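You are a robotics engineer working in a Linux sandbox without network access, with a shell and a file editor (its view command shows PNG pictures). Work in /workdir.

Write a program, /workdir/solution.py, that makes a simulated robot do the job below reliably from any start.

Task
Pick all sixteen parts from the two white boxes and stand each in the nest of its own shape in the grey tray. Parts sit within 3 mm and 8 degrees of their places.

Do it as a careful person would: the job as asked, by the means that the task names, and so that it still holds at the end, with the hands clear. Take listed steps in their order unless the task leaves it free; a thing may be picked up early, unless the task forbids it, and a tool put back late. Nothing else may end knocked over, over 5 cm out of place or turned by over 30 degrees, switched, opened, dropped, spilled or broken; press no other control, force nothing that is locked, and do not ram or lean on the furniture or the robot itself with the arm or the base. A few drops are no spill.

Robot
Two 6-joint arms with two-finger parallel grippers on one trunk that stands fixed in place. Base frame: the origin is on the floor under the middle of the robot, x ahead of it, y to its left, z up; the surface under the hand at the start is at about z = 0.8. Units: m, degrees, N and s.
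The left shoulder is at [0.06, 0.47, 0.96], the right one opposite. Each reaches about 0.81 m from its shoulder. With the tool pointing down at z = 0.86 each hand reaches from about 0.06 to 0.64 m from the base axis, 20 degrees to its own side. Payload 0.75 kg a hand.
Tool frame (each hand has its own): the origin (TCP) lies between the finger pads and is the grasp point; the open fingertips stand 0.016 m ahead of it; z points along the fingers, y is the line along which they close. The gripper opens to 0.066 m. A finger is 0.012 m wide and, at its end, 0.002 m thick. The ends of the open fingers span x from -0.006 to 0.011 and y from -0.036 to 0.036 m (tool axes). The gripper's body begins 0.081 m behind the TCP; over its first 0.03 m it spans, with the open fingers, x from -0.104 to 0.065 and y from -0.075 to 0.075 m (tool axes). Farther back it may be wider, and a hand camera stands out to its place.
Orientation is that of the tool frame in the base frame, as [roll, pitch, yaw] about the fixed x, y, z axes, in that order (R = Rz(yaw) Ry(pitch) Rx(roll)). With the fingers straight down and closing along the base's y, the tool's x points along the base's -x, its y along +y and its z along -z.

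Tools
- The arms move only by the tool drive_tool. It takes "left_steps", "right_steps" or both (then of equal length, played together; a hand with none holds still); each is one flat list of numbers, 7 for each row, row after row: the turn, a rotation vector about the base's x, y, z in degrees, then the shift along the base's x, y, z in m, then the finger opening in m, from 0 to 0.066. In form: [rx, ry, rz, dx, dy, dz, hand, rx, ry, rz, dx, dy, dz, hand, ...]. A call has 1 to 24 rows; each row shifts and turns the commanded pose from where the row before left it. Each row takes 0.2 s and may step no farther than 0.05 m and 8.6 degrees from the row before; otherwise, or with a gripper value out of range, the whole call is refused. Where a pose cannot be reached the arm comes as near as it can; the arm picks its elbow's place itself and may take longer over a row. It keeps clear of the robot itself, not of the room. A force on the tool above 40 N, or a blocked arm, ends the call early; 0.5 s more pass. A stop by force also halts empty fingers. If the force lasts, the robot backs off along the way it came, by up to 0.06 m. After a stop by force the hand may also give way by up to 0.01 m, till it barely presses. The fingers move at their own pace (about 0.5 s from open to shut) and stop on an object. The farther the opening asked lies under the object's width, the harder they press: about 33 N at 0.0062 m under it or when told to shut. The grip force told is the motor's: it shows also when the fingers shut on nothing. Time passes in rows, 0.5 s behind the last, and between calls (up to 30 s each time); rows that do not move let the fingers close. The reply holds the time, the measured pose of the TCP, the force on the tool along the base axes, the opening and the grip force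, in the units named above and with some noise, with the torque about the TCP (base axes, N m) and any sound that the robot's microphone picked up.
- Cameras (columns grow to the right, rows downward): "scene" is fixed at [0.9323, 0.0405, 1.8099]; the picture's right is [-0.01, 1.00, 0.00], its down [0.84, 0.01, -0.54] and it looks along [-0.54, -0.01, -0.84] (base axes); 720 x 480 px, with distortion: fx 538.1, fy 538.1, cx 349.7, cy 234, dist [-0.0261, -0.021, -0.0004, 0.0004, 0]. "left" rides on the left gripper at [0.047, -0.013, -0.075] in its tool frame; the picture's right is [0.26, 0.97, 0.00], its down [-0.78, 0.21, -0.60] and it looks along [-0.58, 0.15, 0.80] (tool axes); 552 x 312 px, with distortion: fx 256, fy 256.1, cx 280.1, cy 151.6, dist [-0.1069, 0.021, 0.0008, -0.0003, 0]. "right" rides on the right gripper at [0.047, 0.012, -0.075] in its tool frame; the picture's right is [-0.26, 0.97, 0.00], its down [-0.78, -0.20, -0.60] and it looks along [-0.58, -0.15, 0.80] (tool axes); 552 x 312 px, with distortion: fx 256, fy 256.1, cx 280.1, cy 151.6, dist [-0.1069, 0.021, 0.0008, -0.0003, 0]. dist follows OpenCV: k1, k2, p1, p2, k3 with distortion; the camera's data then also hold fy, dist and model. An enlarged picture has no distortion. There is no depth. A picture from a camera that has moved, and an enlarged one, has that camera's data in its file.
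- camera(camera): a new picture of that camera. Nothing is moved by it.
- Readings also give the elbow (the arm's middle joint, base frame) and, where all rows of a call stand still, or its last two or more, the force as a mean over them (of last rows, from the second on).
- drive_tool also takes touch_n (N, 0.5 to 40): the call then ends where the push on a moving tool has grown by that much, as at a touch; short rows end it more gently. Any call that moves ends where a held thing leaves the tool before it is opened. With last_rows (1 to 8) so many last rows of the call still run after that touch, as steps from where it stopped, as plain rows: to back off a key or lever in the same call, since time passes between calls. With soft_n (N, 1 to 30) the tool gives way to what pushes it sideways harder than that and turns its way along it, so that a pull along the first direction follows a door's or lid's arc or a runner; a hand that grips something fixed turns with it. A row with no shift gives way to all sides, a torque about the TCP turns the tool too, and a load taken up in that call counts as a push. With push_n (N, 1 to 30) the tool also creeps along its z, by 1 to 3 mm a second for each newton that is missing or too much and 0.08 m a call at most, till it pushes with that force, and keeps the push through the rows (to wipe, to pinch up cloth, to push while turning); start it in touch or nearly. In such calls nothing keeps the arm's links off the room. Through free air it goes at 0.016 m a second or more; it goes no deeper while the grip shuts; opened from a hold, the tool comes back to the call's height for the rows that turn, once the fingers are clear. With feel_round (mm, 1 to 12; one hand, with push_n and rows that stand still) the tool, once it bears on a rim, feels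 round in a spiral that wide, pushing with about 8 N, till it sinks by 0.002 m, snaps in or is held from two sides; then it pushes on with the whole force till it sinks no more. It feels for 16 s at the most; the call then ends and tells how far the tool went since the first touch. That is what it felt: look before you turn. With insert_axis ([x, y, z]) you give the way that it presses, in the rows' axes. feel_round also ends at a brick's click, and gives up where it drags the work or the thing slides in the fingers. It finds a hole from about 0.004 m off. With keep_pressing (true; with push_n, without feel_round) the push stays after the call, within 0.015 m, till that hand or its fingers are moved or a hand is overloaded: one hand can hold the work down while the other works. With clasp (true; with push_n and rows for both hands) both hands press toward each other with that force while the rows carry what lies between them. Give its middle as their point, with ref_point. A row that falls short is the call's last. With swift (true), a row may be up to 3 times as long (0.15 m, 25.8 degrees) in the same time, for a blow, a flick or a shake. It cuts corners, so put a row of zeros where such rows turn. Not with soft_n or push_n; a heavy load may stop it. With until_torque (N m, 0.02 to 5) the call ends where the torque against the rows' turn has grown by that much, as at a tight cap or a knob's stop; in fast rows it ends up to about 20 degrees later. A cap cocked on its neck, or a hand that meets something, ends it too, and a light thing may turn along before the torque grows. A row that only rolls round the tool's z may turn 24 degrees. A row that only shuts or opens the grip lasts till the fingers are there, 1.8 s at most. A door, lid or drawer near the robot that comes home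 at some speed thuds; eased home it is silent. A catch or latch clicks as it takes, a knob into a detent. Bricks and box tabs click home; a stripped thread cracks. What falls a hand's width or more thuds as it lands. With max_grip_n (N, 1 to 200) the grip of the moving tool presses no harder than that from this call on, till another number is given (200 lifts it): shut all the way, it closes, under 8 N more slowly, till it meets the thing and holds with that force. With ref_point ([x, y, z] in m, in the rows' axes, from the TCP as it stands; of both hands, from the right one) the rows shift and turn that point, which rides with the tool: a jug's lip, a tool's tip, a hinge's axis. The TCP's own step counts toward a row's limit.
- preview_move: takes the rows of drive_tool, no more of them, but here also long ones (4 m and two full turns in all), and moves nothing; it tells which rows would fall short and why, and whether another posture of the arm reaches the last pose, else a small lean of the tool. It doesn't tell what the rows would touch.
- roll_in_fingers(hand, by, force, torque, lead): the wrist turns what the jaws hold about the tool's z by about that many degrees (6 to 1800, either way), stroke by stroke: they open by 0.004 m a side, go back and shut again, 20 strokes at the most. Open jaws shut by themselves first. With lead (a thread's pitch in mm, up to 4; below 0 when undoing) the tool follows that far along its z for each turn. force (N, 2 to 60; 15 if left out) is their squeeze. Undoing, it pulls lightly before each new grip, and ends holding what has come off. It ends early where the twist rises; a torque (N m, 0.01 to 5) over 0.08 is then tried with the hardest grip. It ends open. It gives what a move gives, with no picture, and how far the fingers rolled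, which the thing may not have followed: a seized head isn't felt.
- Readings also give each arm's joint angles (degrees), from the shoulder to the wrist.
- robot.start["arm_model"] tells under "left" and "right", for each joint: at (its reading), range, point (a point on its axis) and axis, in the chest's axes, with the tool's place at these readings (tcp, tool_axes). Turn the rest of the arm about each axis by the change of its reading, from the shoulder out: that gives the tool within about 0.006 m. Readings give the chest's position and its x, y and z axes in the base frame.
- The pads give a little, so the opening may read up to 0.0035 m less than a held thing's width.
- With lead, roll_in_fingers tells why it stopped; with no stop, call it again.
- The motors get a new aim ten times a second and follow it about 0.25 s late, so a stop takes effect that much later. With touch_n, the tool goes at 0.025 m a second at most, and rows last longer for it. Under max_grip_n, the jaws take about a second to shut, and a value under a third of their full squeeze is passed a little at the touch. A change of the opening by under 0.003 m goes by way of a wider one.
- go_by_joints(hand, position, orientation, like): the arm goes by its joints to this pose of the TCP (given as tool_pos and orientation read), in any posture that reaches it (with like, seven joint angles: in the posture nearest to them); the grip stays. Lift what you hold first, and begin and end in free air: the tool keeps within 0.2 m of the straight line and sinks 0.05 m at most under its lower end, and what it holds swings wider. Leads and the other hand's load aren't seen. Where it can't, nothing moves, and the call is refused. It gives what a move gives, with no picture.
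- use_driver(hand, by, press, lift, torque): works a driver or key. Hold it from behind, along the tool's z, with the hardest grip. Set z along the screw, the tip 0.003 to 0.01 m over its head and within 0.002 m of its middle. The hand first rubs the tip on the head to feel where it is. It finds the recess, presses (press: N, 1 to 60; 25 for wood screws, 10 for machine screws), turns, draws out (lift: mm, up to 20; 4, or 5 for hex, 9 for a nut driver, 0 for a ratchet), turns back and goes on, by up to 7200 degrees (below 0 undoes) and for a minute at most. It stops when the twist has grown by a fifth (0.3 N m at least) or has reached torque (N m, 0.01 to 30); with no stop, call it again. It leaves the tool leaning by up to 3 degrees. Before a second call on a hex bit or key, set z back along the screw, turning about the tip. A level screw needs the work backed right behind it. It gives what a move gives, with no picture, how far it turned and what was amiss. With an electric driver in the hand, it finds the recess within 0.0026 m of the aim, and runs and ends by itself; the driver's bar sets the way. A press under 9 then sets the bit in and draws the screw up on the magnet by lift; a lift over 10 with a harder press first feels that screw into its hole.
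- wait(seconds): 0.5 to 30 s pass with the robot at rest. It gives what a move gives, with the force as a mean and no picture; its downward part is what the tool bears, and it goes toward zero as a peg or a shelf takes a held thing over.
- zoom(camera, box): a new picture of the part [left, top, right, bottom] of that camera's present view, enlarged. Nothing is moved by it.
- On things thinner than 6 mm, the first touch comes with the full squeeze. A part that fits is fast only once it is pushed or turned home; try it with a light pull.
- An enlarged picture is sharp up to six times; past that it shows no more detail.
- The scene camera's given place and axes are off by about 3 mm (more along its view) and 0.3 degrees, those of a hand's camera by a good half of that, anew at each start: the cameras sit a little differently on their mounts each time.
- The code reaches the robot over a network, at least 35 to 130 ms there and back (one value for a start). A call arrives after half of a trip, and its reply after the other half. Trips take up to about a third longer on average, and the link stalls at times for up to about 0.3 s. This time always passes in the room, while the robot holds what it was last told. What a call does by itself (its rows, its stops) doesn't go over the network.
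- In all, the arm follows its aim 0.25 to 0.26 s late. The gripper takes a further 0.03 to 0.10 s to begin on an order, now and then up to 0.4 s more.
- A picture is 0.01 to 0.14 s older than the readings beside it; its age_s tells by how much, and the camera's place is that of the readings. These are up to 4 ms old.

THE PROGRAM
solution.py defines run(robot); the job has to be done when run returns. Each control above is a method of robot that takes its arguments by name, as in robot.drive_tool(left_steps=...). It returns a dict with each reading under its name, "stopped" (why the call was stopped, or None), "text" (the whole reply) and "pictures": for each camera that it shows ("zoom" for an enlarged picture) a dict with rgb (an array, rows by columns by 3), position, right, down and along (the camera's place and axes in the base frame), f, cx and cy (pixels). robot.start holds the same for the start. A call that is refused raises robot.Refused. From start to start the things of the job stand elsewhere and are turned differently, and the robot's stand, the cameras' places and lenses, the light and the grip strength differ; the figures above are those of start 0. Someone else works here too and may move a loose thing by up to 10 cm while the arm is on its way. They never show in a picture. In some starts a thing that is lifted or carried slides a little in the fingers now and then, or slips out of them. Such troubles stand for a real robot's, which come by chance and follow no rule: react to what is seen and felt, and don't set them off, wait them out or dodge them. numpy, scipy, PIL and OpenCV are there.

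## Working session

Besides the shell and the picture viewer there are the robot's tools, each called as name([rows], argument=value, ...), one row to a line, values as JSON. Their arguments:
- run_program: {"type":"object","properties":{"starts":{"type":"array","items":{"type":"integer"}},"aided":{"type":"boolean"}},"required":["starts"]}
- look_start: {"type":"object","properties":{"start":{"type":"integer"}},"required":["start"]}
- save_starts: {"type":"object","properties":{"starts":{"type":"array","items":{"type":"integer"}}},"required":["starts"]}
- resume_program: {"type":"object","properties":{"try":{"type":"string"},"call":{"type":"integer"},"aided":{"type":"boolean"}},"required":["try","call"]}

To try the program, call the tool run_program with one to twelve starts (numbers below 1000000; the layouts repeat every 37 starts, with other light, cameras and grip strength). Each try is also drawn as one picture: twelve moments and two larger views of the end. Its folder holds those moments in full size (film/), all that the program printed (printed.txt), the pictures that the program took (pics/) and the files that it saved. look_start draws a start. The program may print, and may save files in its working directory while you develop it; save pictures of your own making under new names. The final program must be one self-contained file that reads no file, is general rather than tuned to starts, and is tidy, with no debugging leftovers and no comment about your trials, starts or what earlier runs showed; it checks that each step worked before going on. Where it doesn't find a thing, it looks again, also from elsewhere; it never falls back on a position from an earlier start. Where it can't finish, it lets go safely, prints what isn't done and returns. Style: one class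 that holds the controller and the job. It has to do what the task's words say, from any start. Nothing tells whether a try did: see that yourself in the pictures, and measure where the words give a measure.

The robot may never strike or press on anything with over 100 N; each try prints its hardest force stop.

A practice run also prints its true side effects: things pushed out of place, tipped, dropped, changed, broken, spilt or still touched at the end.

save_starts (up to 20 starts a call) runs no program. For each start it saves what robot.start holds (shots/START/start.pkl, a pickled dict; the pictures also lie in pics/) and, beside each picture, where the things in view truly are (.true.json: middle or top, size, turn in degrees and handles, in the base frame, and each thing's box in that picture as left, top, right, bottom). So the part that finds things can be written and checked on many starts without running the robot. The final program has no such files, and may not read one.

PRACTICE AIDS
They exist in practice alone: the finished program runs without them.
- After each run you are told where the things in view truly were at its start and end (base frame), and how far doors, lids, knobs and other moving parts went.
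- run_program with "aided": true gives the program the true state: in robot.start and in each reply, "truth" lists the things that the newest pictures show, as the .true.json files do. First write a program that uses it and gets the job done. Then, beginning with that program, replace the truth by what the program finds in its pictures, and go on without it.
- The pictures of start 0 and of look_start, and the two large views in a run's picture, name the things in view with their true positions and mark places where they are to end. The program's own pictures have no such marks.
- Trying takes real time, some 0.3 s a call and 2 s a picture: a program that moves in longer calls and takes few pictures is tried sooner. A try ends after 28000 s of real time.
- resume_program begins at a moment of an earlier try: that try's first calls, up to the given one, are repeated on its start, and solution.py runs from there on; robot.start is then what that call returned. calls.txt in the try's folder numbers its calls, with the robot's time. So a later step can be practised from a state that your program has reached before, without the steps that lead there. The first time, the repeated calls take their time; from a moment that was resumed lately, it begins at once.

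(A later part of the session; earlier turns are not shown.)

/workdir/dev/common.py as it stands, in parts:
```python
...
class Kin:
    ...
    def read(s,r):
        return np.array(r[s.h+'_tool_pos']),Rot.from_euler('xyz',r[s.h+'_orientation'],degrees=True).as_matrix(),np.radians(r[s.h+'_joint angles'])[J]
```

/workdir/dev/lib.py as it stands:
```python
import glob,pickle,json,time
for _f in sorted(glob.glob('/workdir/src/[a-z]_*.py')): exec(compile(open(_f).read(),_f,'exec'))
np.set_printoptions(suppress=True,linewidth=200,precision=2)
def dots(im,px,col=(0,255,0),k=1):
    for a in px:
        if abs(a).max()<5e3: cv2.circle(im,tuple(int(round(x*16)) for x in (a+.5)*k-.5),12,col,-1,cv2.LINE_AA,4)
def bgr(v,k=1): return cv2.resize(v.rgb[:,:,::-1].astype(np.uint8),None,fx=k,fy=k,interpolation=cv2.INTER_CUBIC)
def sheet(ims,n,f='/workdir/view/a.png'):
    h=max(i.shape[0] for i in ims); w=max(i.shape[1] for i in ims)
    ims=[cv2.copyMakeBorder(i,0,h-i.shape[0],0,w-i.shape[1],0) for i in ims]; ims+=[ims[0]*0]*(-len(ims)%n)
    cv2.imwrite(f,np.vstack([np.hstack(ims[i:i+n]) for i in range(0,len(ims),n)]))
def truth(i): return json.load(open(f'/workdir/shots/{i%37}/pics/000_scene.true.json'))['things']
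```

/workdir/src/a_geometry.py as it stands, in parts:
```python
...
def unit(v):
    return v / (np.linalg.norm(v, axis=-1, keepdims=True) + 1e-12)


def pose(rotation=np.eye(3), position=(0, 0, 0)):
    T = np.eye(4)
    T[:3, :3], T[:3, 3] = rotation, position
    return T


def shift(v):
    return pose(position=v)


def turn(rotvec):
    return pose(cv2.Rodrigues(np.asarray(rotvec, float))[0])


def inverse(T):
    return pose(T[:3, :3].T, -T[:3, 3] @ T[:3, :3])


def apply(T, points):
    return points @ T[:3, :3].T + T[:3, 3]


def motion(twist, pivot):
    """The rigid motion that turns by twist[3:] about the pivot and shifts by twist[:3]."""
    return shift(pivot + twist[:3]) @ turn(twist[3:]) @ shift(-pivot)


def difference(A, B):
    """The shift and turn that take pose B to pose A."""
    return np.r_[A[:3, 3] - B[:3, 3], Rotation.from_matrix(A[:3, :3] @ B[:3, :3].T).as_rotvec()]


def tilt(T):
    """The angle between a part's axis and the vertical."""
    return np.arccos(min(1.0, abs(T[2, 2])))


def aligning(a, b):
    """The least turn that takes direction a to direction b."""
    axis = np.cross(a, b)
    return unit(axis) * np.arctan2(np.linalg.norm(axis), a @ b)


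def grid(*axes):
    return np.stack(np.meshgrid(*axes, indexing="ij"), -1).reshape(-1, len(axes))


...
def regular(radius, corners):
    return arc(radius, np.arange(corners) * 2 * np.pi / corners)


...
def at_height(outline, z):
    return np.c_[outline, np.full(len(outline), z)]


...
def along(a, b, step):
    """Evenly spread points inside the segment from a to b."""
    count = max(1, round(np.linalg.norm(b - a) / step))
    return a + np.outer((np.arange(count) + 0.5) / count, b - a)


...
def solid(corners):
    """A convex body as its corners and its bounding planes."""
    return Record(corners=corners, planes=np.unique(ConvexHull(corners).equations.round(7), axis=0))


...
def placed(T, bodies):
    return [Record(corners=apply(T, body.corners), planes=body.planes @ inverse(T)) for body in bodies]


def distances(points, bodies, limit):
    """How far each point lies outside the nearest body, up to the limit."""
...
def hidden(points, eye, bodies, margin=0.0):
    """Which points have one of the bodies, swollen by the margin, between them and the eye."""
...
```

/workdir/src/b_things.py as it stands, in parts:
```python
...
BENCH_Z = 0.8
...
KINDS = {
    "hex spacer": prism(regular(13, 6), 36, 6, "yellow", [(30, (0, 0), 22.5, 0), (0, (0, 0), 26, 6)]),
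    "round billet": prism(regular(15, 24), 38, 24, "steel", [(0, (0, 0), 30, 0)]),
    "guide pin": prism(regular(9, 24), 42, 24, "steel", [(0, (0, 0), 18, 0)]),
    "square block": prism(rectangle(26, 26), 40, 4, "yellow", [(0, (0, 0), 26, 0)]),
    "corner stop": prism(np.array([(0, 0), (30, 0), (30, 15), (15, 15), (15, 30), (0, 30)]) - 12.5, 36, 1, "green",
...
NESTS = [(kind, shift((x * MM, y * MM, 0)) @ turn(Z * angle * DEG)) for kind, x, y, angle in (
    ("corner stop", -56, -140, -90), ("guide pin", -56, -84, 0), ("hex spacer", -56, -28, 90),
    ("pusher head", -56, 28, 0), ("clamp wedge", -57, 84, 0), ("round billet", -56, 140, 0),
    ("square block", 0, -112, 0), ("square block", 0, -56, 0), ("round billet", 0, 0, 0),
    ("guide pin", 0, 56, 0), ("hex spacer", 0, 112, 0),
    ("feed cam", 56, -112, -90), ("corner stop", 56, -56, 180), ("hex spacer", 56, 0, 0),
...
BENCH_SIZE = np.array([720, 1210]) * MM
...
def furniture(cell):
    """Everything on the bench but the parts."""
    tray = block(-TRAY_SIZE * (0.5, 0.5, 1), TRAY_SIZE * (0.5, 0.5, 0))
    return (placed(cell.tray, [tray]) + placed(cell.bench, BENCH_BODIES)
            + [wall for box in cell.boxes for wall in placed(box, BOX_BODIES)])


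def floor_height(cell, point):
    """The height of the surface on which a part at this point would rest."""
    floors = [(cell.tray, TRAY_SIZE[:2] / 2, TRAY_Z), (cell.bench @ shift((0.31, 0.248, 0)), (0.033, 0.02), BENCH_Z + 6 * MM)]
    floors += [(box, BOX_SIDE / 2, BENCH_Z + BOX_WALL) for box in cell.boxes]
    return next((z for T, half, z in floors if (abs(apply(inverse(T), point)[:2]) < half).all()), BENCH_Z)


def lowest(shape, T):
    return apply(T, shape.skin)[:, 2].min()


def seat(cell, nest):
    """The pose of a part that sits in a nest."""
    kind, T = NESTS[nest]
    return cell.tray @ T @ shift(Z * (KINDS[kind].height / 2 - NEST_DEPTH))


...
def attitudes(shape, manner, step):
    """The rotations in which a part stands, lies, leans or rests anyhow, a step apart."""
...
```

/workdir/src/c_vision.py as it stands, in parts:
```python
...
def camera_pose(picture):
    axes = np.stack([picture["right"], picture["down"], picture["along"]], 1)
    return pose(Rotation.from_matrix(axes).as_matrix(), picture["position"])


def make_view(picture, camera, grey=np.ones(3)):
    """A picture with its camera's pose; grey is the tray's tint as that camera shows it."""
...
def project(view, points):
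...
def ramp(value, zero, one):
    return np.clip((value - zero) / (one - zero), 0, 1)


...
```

```bash
cd /workdir && cat > src/d_arm.py <<'E'
# ---------------------------------------------------------------- arms

SHOULDER = np.array([0.06, 0.47, 0.96])
LINKS = np.array([(0, 0, 0), (59.55, 0, 300), (0, 0, 200), (0, 0, 100), (0, 0, 70), (0, 0, 129.8)]) * MM
UPPER_ARM, FOREARM, HAND = np.linalg.norm(LINKS[1]), LINKS[2:4, 2].sum(), LINKS[4:, 2].sum()
JOINT_RANGE = np.array([(-100, 125), (-70, 65), (30, 160), (-125, 125), (18, 120), (-167, 167)]) * DEG
DEAD_BAND = np.array([0.12, 0.75, 0.35, 0.12, 0.15, 0.16]) * DEG
PARKED = np.array([0, -36, 125, 0, 91, 0]) * DEG
FULLY_OPEN = 66 * MM

# Expected size of an arm's errors: joint offsets, sag per metre of lever, shift of its base, camera mount.
ERROR_SPREAD = np.r_[[0.04] * 6, [0.03] * 6, 0.006, 0.006, 0.002, [0.002] * 3, [0.004] * 3]
SIGHTING_SPREAD = np.r_[[0.8 * MM] * 3, [0.25 * DEG] * 3]

# Sections of a finger (mm): place along the tool's z, span in x, span in y from the pad outward.
FINGER = solid(np.vstack([grid(xs, ys, [z]) for z, xs, ys in (
    (16, (-1.5, 7.5), (0, 2)), (-3.5, (-9, 13.5), (0, 10)), (-25, (-17.5, 20), (3.5, 18.5)),
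    (-52, (-28, 28), (5.5, 27)), (-75, (-20, 20), (7, 27)))]) * MM)


def shell(low, high):
    """Points on the surface of a block given in mm."""
    points = grid(*[np.linspace(a, b, round((b - a) / 12) + 1) for a, b in zip(low, high)])
    return points[((points == low) | (points == high)).any(1)] * MM


FINGER_POINTS = np.vstack([FINGER.corners] + [along(a, b, 6 * MM) for a, b in zip(FINGER.corners, FINGER.corners[4:])])
PALM_POINTS = np.vstack([shell((-19, -76, -101), (19, 76, -75)), shell((-37, -22, -135), (31, 22, -101)),
                         shell((-115, -26, -138), (-62, 26, -96))]
                        + [at_height(regular(40, 16), z) * MM for z in range(-240, -134, 15)])
CAMERA_POINTS = shell((39, -27, -96), (65, -1, -70))


def fingers(opening):
    return [placed(turn(Z * half) @ shift((-5 * MM * (half > 0), opening / 2, 0)), [FINGER])[0] for half in (0, np.pi)]


def hand_points(arm, opening):
    finger = FINGER_POINTS + Y * opening / 2
    return np.vstack([finger, finger * (1, -1, 1), PALM_POINTS, CAMERA_POINTS * (1, arm.side, 1)])


def read_pose(name, reply):
    return pose(Rotation.from_euler("xyz", reply[name + "_orientation"], degrees=True).as_matrix(), reply[name + "_tool_pos"])


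def make_arm(name, side, start):
    return Record(name=name, side=side, shoulder=SHOULDER * (1, side, 1), axes=[-side * Z, Y, Y, -side * Z, Y, -side * Z],
                  mount=inverse(read_pose(name, start)) @ camera_pose(start["pictures"][name]), grey=np.ones(3),
                  errors=np.zeros(len(ERROR_SPREAD)), certainty=np.diag(ERROR_SPREAD ** -2.0),
                  slack=np.zeros(6), opening=FULLY_OPEN, load=None)


def forward(arm, joints):
    """The nominal tool pose, and the lever that a weight at the tool has about each joint."""
    T, hinges = shift(arm.shoulder), []
    for angle, axis, link in zip(joints, arm.axes, LINKS):
        hinges.append((T[:3, :3] @ axis, T[:3, 3]))
        T = T @ turn(axis * angle) @ shift(link)
    return T, np.array([axis[1] * (T[0, 3] - point[0]) - axis[0] * (T[1, 3] - point[1]) for axis, point in hinges])


def backward(arm, T):
    """The nominal joint angles for a tool pose, or for an array of them. Out of reach the elbow is straight."""
    wrist = T[..., :3, 3] - HAND * T[..., :3, 2] - arm.shoulder
    heading, span = np.arctan2(wrist[..., 1], wrist[..., 0]), np.linalg.norm(wrist, axis=-1)
    elbow = np.arccos(np.clip((span ** 2 - UPPER_ARM ** 2 - FOREARM ** 2) / (2 * UPPER_ARM * FOREARM), -1, 1))
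    upper = np.arccos(wrist[..., 2] / span) - np.arctan2(FOREARM * np.sin(elbow), UPPER_ARM + FOREARM * np.cos(elbow))
    crook = np.arctan2(LINKS[1, 0], LINKS[1, 2])
    x, y, z = T[..., 0, :3], T[..., 1, :3], T[..., 2, :3]
    cos, sin = np.cos(heading)[..., None], np.sin(heading)[..., None]
    x, y = cos * x + sin * y, cos * y - sin * x
    cos, sin = np.cos(upper + elbow)[..., None], np.sin(upper + elbow)[..., None]
    x, z = cos * x - sin * z, cos * z + sin * x
    return np.stack([-arm.side * heading, upper - crook, elbow + crook, -arm.side * np.arctan2(y[..., 2], x[..., 2]),
                     np.arccos(np.clip(z[..., 2], -1, 1)), -arm.side * np.arctan2(z[..., 1], -z[..., 0])], -1)


def bend(arm, joints, errors):
    return errors[:6] + errors[6:12] * forward(arm, joints)[1]


def true_pose(arm, joints, errors=None):
    """Where the tool really is at these joint readings."""
    errors = arm.errors if errors is None else errors
    return shift(errors[12:15]) @ forward(arm, joints + bend(arm, joints, errors))[0]


def joints_for(arm, T):
    """The joint readings at which the tool really has this pose."""
    joints = backward(arm, shift(-arm.errors[12:15]) @ T)
    return joints - bend(arm, joints - bend(arm, joints, arm.errors), arm.errors)


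def lens(arm, errors=None):
    """The hand camera's pose in the tool's frame."""
    errors = arm.errors if errors is None else errors
    return arm.mount @ motion(errors[15:], np.zeros(3))


def learn_errors(arm, camera):
    """Improve the arm's error model with the pose that its camera is found to have."""
    def miss(errors):
        return difference(camera, true_pose(arm, arm.joints, errors) @ lens(arm, errors)) / SIGHTING_SPREAD

    errors = arm.errors
    for _ in range(3):
        left = miss(errors)
        jacobian = np.stack([(left - miss(errors + nudge)) / 1e-5 for nudge in 1e-5 * np.eye(len(errors))], 1)
        certainty = arm.certainty + jacobian.T @ jacobian
        errors = errors + np.linalg.solve(certainty, jacobian.T @ left + arm.certainty @ (arm.errors - errors))
    arm.errors, arm.certainty = errors, certainty


def strain(arm, poses):
    """How awkward tool poses are for the arm; infinite where it cannot take them."""
    joints = backward(arm, poses)
    possible = ((joints > JOINT_RANGE[:, 0]) & (joints < JOINT_RANGE[:, 1])).all(-1) & (poses[..., 2, 2] < -0.3)
    cost = (np.arccos(np.clip(-poses[..., 2, 2], -1, 1)) / (16 * DEG)) ** 2 + 3 * ramp(joints[..., 2], 50 * DEG, 30 * DEG)
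    return np.where(possible, cost + (joints[..., 3] / (50 * DEG)) ** 2 + (joints[..., 5] / (110 * DEG)) ** 4, np.inf)


def lookout(arm, point, lean, sway, roll):
    """A tool pose at a point, or as near to it as the arm comes, leaning outward and sideways."""
    outward = unit((point - arm.shoulder) * (1, 1, 0))
    attitude = turn(aligning(X, outward)) @ turn(X * sway * DEG) @ turn(Y * (180 - lean) * DEG) @ turn(Z * roll * DEG)
    poses = np.array([shift(point - outward * back) @ attitude for back in np.arange(0, 0.4, 0.01)])
    return poses[np.isfinite(strain(arm, poses)).argmax()]


E
cat > src/e_plan.py <<'E'
# ---------------------------------------------------------------- planning

RISE = 56 * MM
PAD_X = 2.5 * MM
FINGER_GAPS = ((7 * MM, 0), (4.5 * MM, 1.5), (3 * MM, 4))


def make_grips(shape):
    """The ways of holding a part near its top: the tool's pose in the part's frame, the width and a cost."""
    grips = []
    for angle, middle, width, cost in shape.pinches:
        for facing in (-90, 90) if shape.turns % 2 else (90,):
            for lean in (0, 15, -15, 30, -30, 45, -45, 60, -60, 90, -90):
                height = 0 if abs(lean) == 90 else shape.height / 2 - 7 * MM
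                pad = shift(np.r_[np.array(middle) * MM, height]) @ turn(Z * (angle + facing) * DEG) @ turn(Y * (180 + lean) * DEG)
                grips += [Record(pose=pad @ shift((-PAD_X, 0, -bite * MM)), width=width * MM, cost=cost + extra)
                          for bite, extra in ((9, 0), (13, 5))]
    return grips


GRIPS = {kind: make_grips(shape) for kind, shape in KINDS.items()}


def raised(T, height):
    """A tool pose drawn up by a height, along the faces of its pads."""
    up = Z - T[2, 1] * T[:3, 1]
    return shift(up * height / max(up[2], 0.7)) @ T


def part_bodies(cell, but=None):
    """The loose and the seated parts as obstacles."""
    poses = [(part.shape, part.pose) for part in cell.parts if part is not but]
    poses += [(KINDS[NESTS[nest][0]], seat(cell.tray, nest)) for nest in cell.filled]
    return [body for shape, T in poses for body in placed(T, shape.bodies)]


def obstacles(cell, but=None):
    return furniture(cell) + part_bodies(cell, but)


def crowding(arm, T, opening, bodies):
    """The cost of coming down to a tool pose, by how near the hand passes to other things."""
    hand = hand_points(arm, opening)
    points = np.vstack([apply(raised(T, height), hand) for height in np.linspace(0, RISE, 4)])
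    room = min(distances(points, bodies, 12 * MM).min(), points[:, 2].min() - BENCH_Z + 3 * MM)
    return np.inf if room < -3 * MM else 30 * (max(10 * MM - room, 0) / (9 * MM)) ** 2


def best_hold(arm, grip, poses, costs, bodies):
    """Of a part's possible poses, the one that is best held with a grip, and the opening to use there."""
    best = Record(cost=np.inf)
    for index in np.argsort(costs):
        for gap, extra in FINGER_GAPS:
            if costs[index] + extra < best.cost:
                opening = grip.width + 2 * gap
                cost = costs[index] + extra + crowding(arm, poses[index] @ grip.pose, opening, bodies)
                if cost < best.cost:
                    best = Record(cost=cost, index=index, pose=poses[index], opening=opening)
    return best


def twins(shape, poses):
    return (np.array(poses)[:, None] @ shape.symmetries).reshape(-1, 4, 4)


def hold_strain(arm, tools):
    return np.maximum(strain(arm, tools), strain(arm, shift(Z * (RISE + 10 * MM)) @ tools))


def plan_move(cell, arms, part, goals, bodies, limit=np.inf):
    """The cheapest way for one hand to take a part to one of some goal poses, or None above the cost limit."""
    starts, ends, grips = twins(part.shape, [part.pose]), twins(part.shape, goals), GRIPS[part.kind]
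    holds = np.array([grip.pose for grip in grips])[:, None]
    options = []
    for arm in arms:
        taking, leaving = hold_strain(arm, starts @ holds), hold_strain(arm, ends @ holds)
        for failed in cell.failures:
            taking += 12 * (abs((starts @ holds - failed) * (1, 1, 1, 25)).max((2, 3)) < 0.4)
        options += [(grip.cost + a.min() + b.min(), arm, grip, a, b) for grip, a, b in zip(grips, taking, leaving)]
    best = None
    for bound, arm, grip, taking, leaving in sorted(options, key=lambda option: option[0]):
        if bound >= limit:
            break
        start = best_hold(arm, grip, starts, taking, bodies)
        if grip.cost + start.cost + leaving.min() < limit:
            end = best_hold(arm, grip, ends, leaving, bodies)
            if grip.cost + start.cost + end.cost < limit:
                limit = grip.cost + start.cost + end.cost
                best = Record(cost=limit, arm=arm, part=part, grip=grip, start=start, end=end, nest=None)
    return best


def free_nests(cell, kind):
    return [nest for nest in range(len(NESTS)) if NESTS[nest][0] == kind and nest not in cell.filled]


def plan_nesting(cell, arms, part, bodies, limit=np.inf):
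    nests = free_nests(cell, part.kind)
    move = plan_move(cell, arms, part, [seat(cell.tray, nest) for nest in nests], bodies, limit) if nests else None
    if move:
        move.nest = nests[move.end.index // len(part.shape.symmetries)]
    return move


def free_spots(cell, bodies, near, count):
    """Clear places on the bench or in a box, a little apart, in the order of their distance from some points."""
    spots = apply(cell.bench, grid(np.arange(0.04, 0.25, 0.01), np.arange(0.06, BENCH_SIZE[1] - 0.06, 0.01), [12 * MM]))
    room = distances(spots, bodies, 55 * MM)
    spots, room = spots[room > 32 * MM], room[room > 32 * MM]
    chosen = []
    for spot in spots[np.argsort(np.linalg.norm(spots[:, None] - near, axis=2).mean(1) - 2 * room)]:
        if len(chosen) < count and all(np.linalg.norm(spot - other) > 0.07 for other in chosen):
            chosen.append(spot)
    return chosen


def resting(cell, shape, spot, rotation):
    T = shift(spot) @ rotation
    return shift(Z * (floor_height(cell, spot) - lowest(shape, T))) @ T


def plan_staging(cell, arms, part, bodies, limit):
    """A move to a clear place from which the part, held afresh by either hand, gets to its nest."""
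    near = [part.pose[:3, 3]] + 2 * [seat(cell.tray, nest)[:3, 3] for nest in free_nests(cell, part.kind)]
    rotations = attitudes(part.shape, "standing", 30 * DEG)
    if tilt(part.pose) > 50 * DEG:
        rotations += attitudes(part.shape, "lying", 30 * DEG)
    best = None
    for spot in free_spots(cell, bodies, near, 6):
        for rotation in rotations:
            staged = Record(kind=part.kind, shape=part.shape, pose=resting(cell, part.shape, spot, rotation))
            first = plan_move(cell, arms, part, [staged.pose], bodies, limit)
            second = first and plan_nesting(cell, arms, staged, bodies, limit - first.cost)
            if second:
                best, limit = first, first.cost + second.cost - 0.5
    return best


def plan_next(cell, arms):
    """The easiest move that is left: straight to a nest, or by way of a clear place where that is much easier."""
    best = None
    for part in cell.parts:
        best = plan_nesting(cell, arms, part, obstacles(cell, part), best.cost if best else np.inf) or best
    if best and best.cost < 14:
        return best
    for part in [best.part] if best else cell.parts:
        move = plan_staging(cell, arms, part, obstacles(cell, part), best.cost - 12 if best else np.inf)
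        if move:
            return move
    return best


def straight(arm, a, b):
    """Joint readings along the straight line between two tool poses, without the first."""
    twist = difference(b, a)
    count = int(max(np.linalg.norm(twist[:3]) / (15 * MM), np.linalg.norm(twist[3:]) / (5 * DEG))) + 1
    return [joints_for(arm, motion(twist * i / count, a[:3, 3]) @ a) for i in range(1, count + 1)]


def swing(arm, a, b):
    """Joint readings along an even turn of the joints between two tool poses, at an evenly changing height."""
    first, last = joints_for(arm, a), joints_for(arm, b)
    count = int(abs((last - first) * (1, 1, 1, 0.6, 0.6, 0.3)).max() / (2.5 * DEG)) + 1
    path = []
    for share in np.arange(1, count + 1) / count:
        T = true_pose(arm, first + share * (last - first))
        T[2, 3] = a[2, 3] + share * (b[2, 3] - a[2, 3])
        path.append(joints_for(arm, T))
    return path


def plan_route(arm, target, points, bodies):
    """A low route of joint readings to a tool pose that keeps points in the tool's frame off the bodies."""
    here = true_pose(arm, arm.joints)
    retreats = [np.array(way) * MM for way in ((0, 0, 0), (-70, 0, 0), (-50, 70, 0), (-140, 0, 0))]
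    detours = [(3 * up + np.linalg.norm(a) + np.linalg.norm(b), a + up * Z, b + up * Z)
               for up in (0, 14 * MM, 40 * MM, 90 * MM) for a in retreats for b in retreats]
    wanted = min([16 * MM] + [distances(apply(T, points), bodies, 16 * MM).min() + 8 * MM for T in (here, target)])
    best = (np.inf, None)
    for length, out, back in sorted(detours, key=lambda detour: detour[0]):
        if length >= best[0]:
            break
        a, b = shift(out) @ here, shift(back) @ target
        path = straight(arm, here, a) + swing(arm, a, b) + straight(arm, b, target)
        room = np.array([distances(apply(true_pose(arm, joints), points), bodies, wanted).min() for joints in path])
        beyond = np.maximum(JOINT_RANGE[:, 0] - path, path - JOINT_RANGE[:, 1]).max() - 6 * DEG
        cost = length + 1000 * np.square(wanted - room).sum() + 10 * max(beyond, 0)
        if cost < best[0]:
            best = cost, path
    return best[1]


E
python3 - <<'E'
s=open('src/b_things.py').read()
s=s.replace("def seat(cell, nest):","def seat(tray, nest):").replace("return cell.tray @ T @ shift","return tray @ T @ shift")
open('src/b_things.py','w').write(s)
s=open('src/d_arm.py').read()
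s=s.replace('''    return [placed(turn(Z * half) @ shift((-5 * MM * (half > 0), opening / 2, 0)), [FINGER])[0] for half in (0, np.pi)]''','''    return [solid((FINGER + Y * opening / 2) * (1, side, 1)) for side in (1, -1)]''')
s=s.replace("FINGER = solid(np.vstack(","FINGER = np.vstack(").replace("(7, 27)))]) * MM)","(7, 27)))]) * MM").replace("FINGER.corners","FINGER")
open('src/d_arm.py','w').write(s)
E
cat > dev/t14.py <<'E'
from lib import *
st,o=pickle.load(open('runs/005_start14/out.pkl','rb'))
ims=[]
for h,cmd,r,c in o[::max(1,len(o)//4)][:4]:
    arm=make_arm(h,1 if h=='left' else -1,st); v=make_view(c['pictures'][h],arm.mount); im=(255*(bgr(v)/255.)**.6).astype(np.uint8)
    P=apply(arm.mount,grid(np.arange(-1.2,1.2,.02),np.arange(-.7,.7,.02),[1])*.2); dots(im,project(v,P[hidden(P,arm.mount[:3,3],fingers(r[h+'_width']))])); ims.append(im)
s,o,pics=pickle.load(open('runs/007_start7/out.pkl','rb'))
for r,z,c in pics[-2:]:
    h='left'; arm=make_arm(h,1,s); v=make_view(c['pictures'][h],arm.mount); im=(255*(bgr(v)/255.)**.6).astype(np.uint8)
    P=apply(arm.mount,grid(np.arange(-1.2,1.2,.02),np.arange(-.7,.7,.02),[1])*.2); dots(im,project(v,P[hidden(P,arm.mount[:3,3],fingers(r[h+'_width']))])); ims.append(im)
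sheet(ims,2)
E
python3 dev/t14.py
```

```text
(no output)
```

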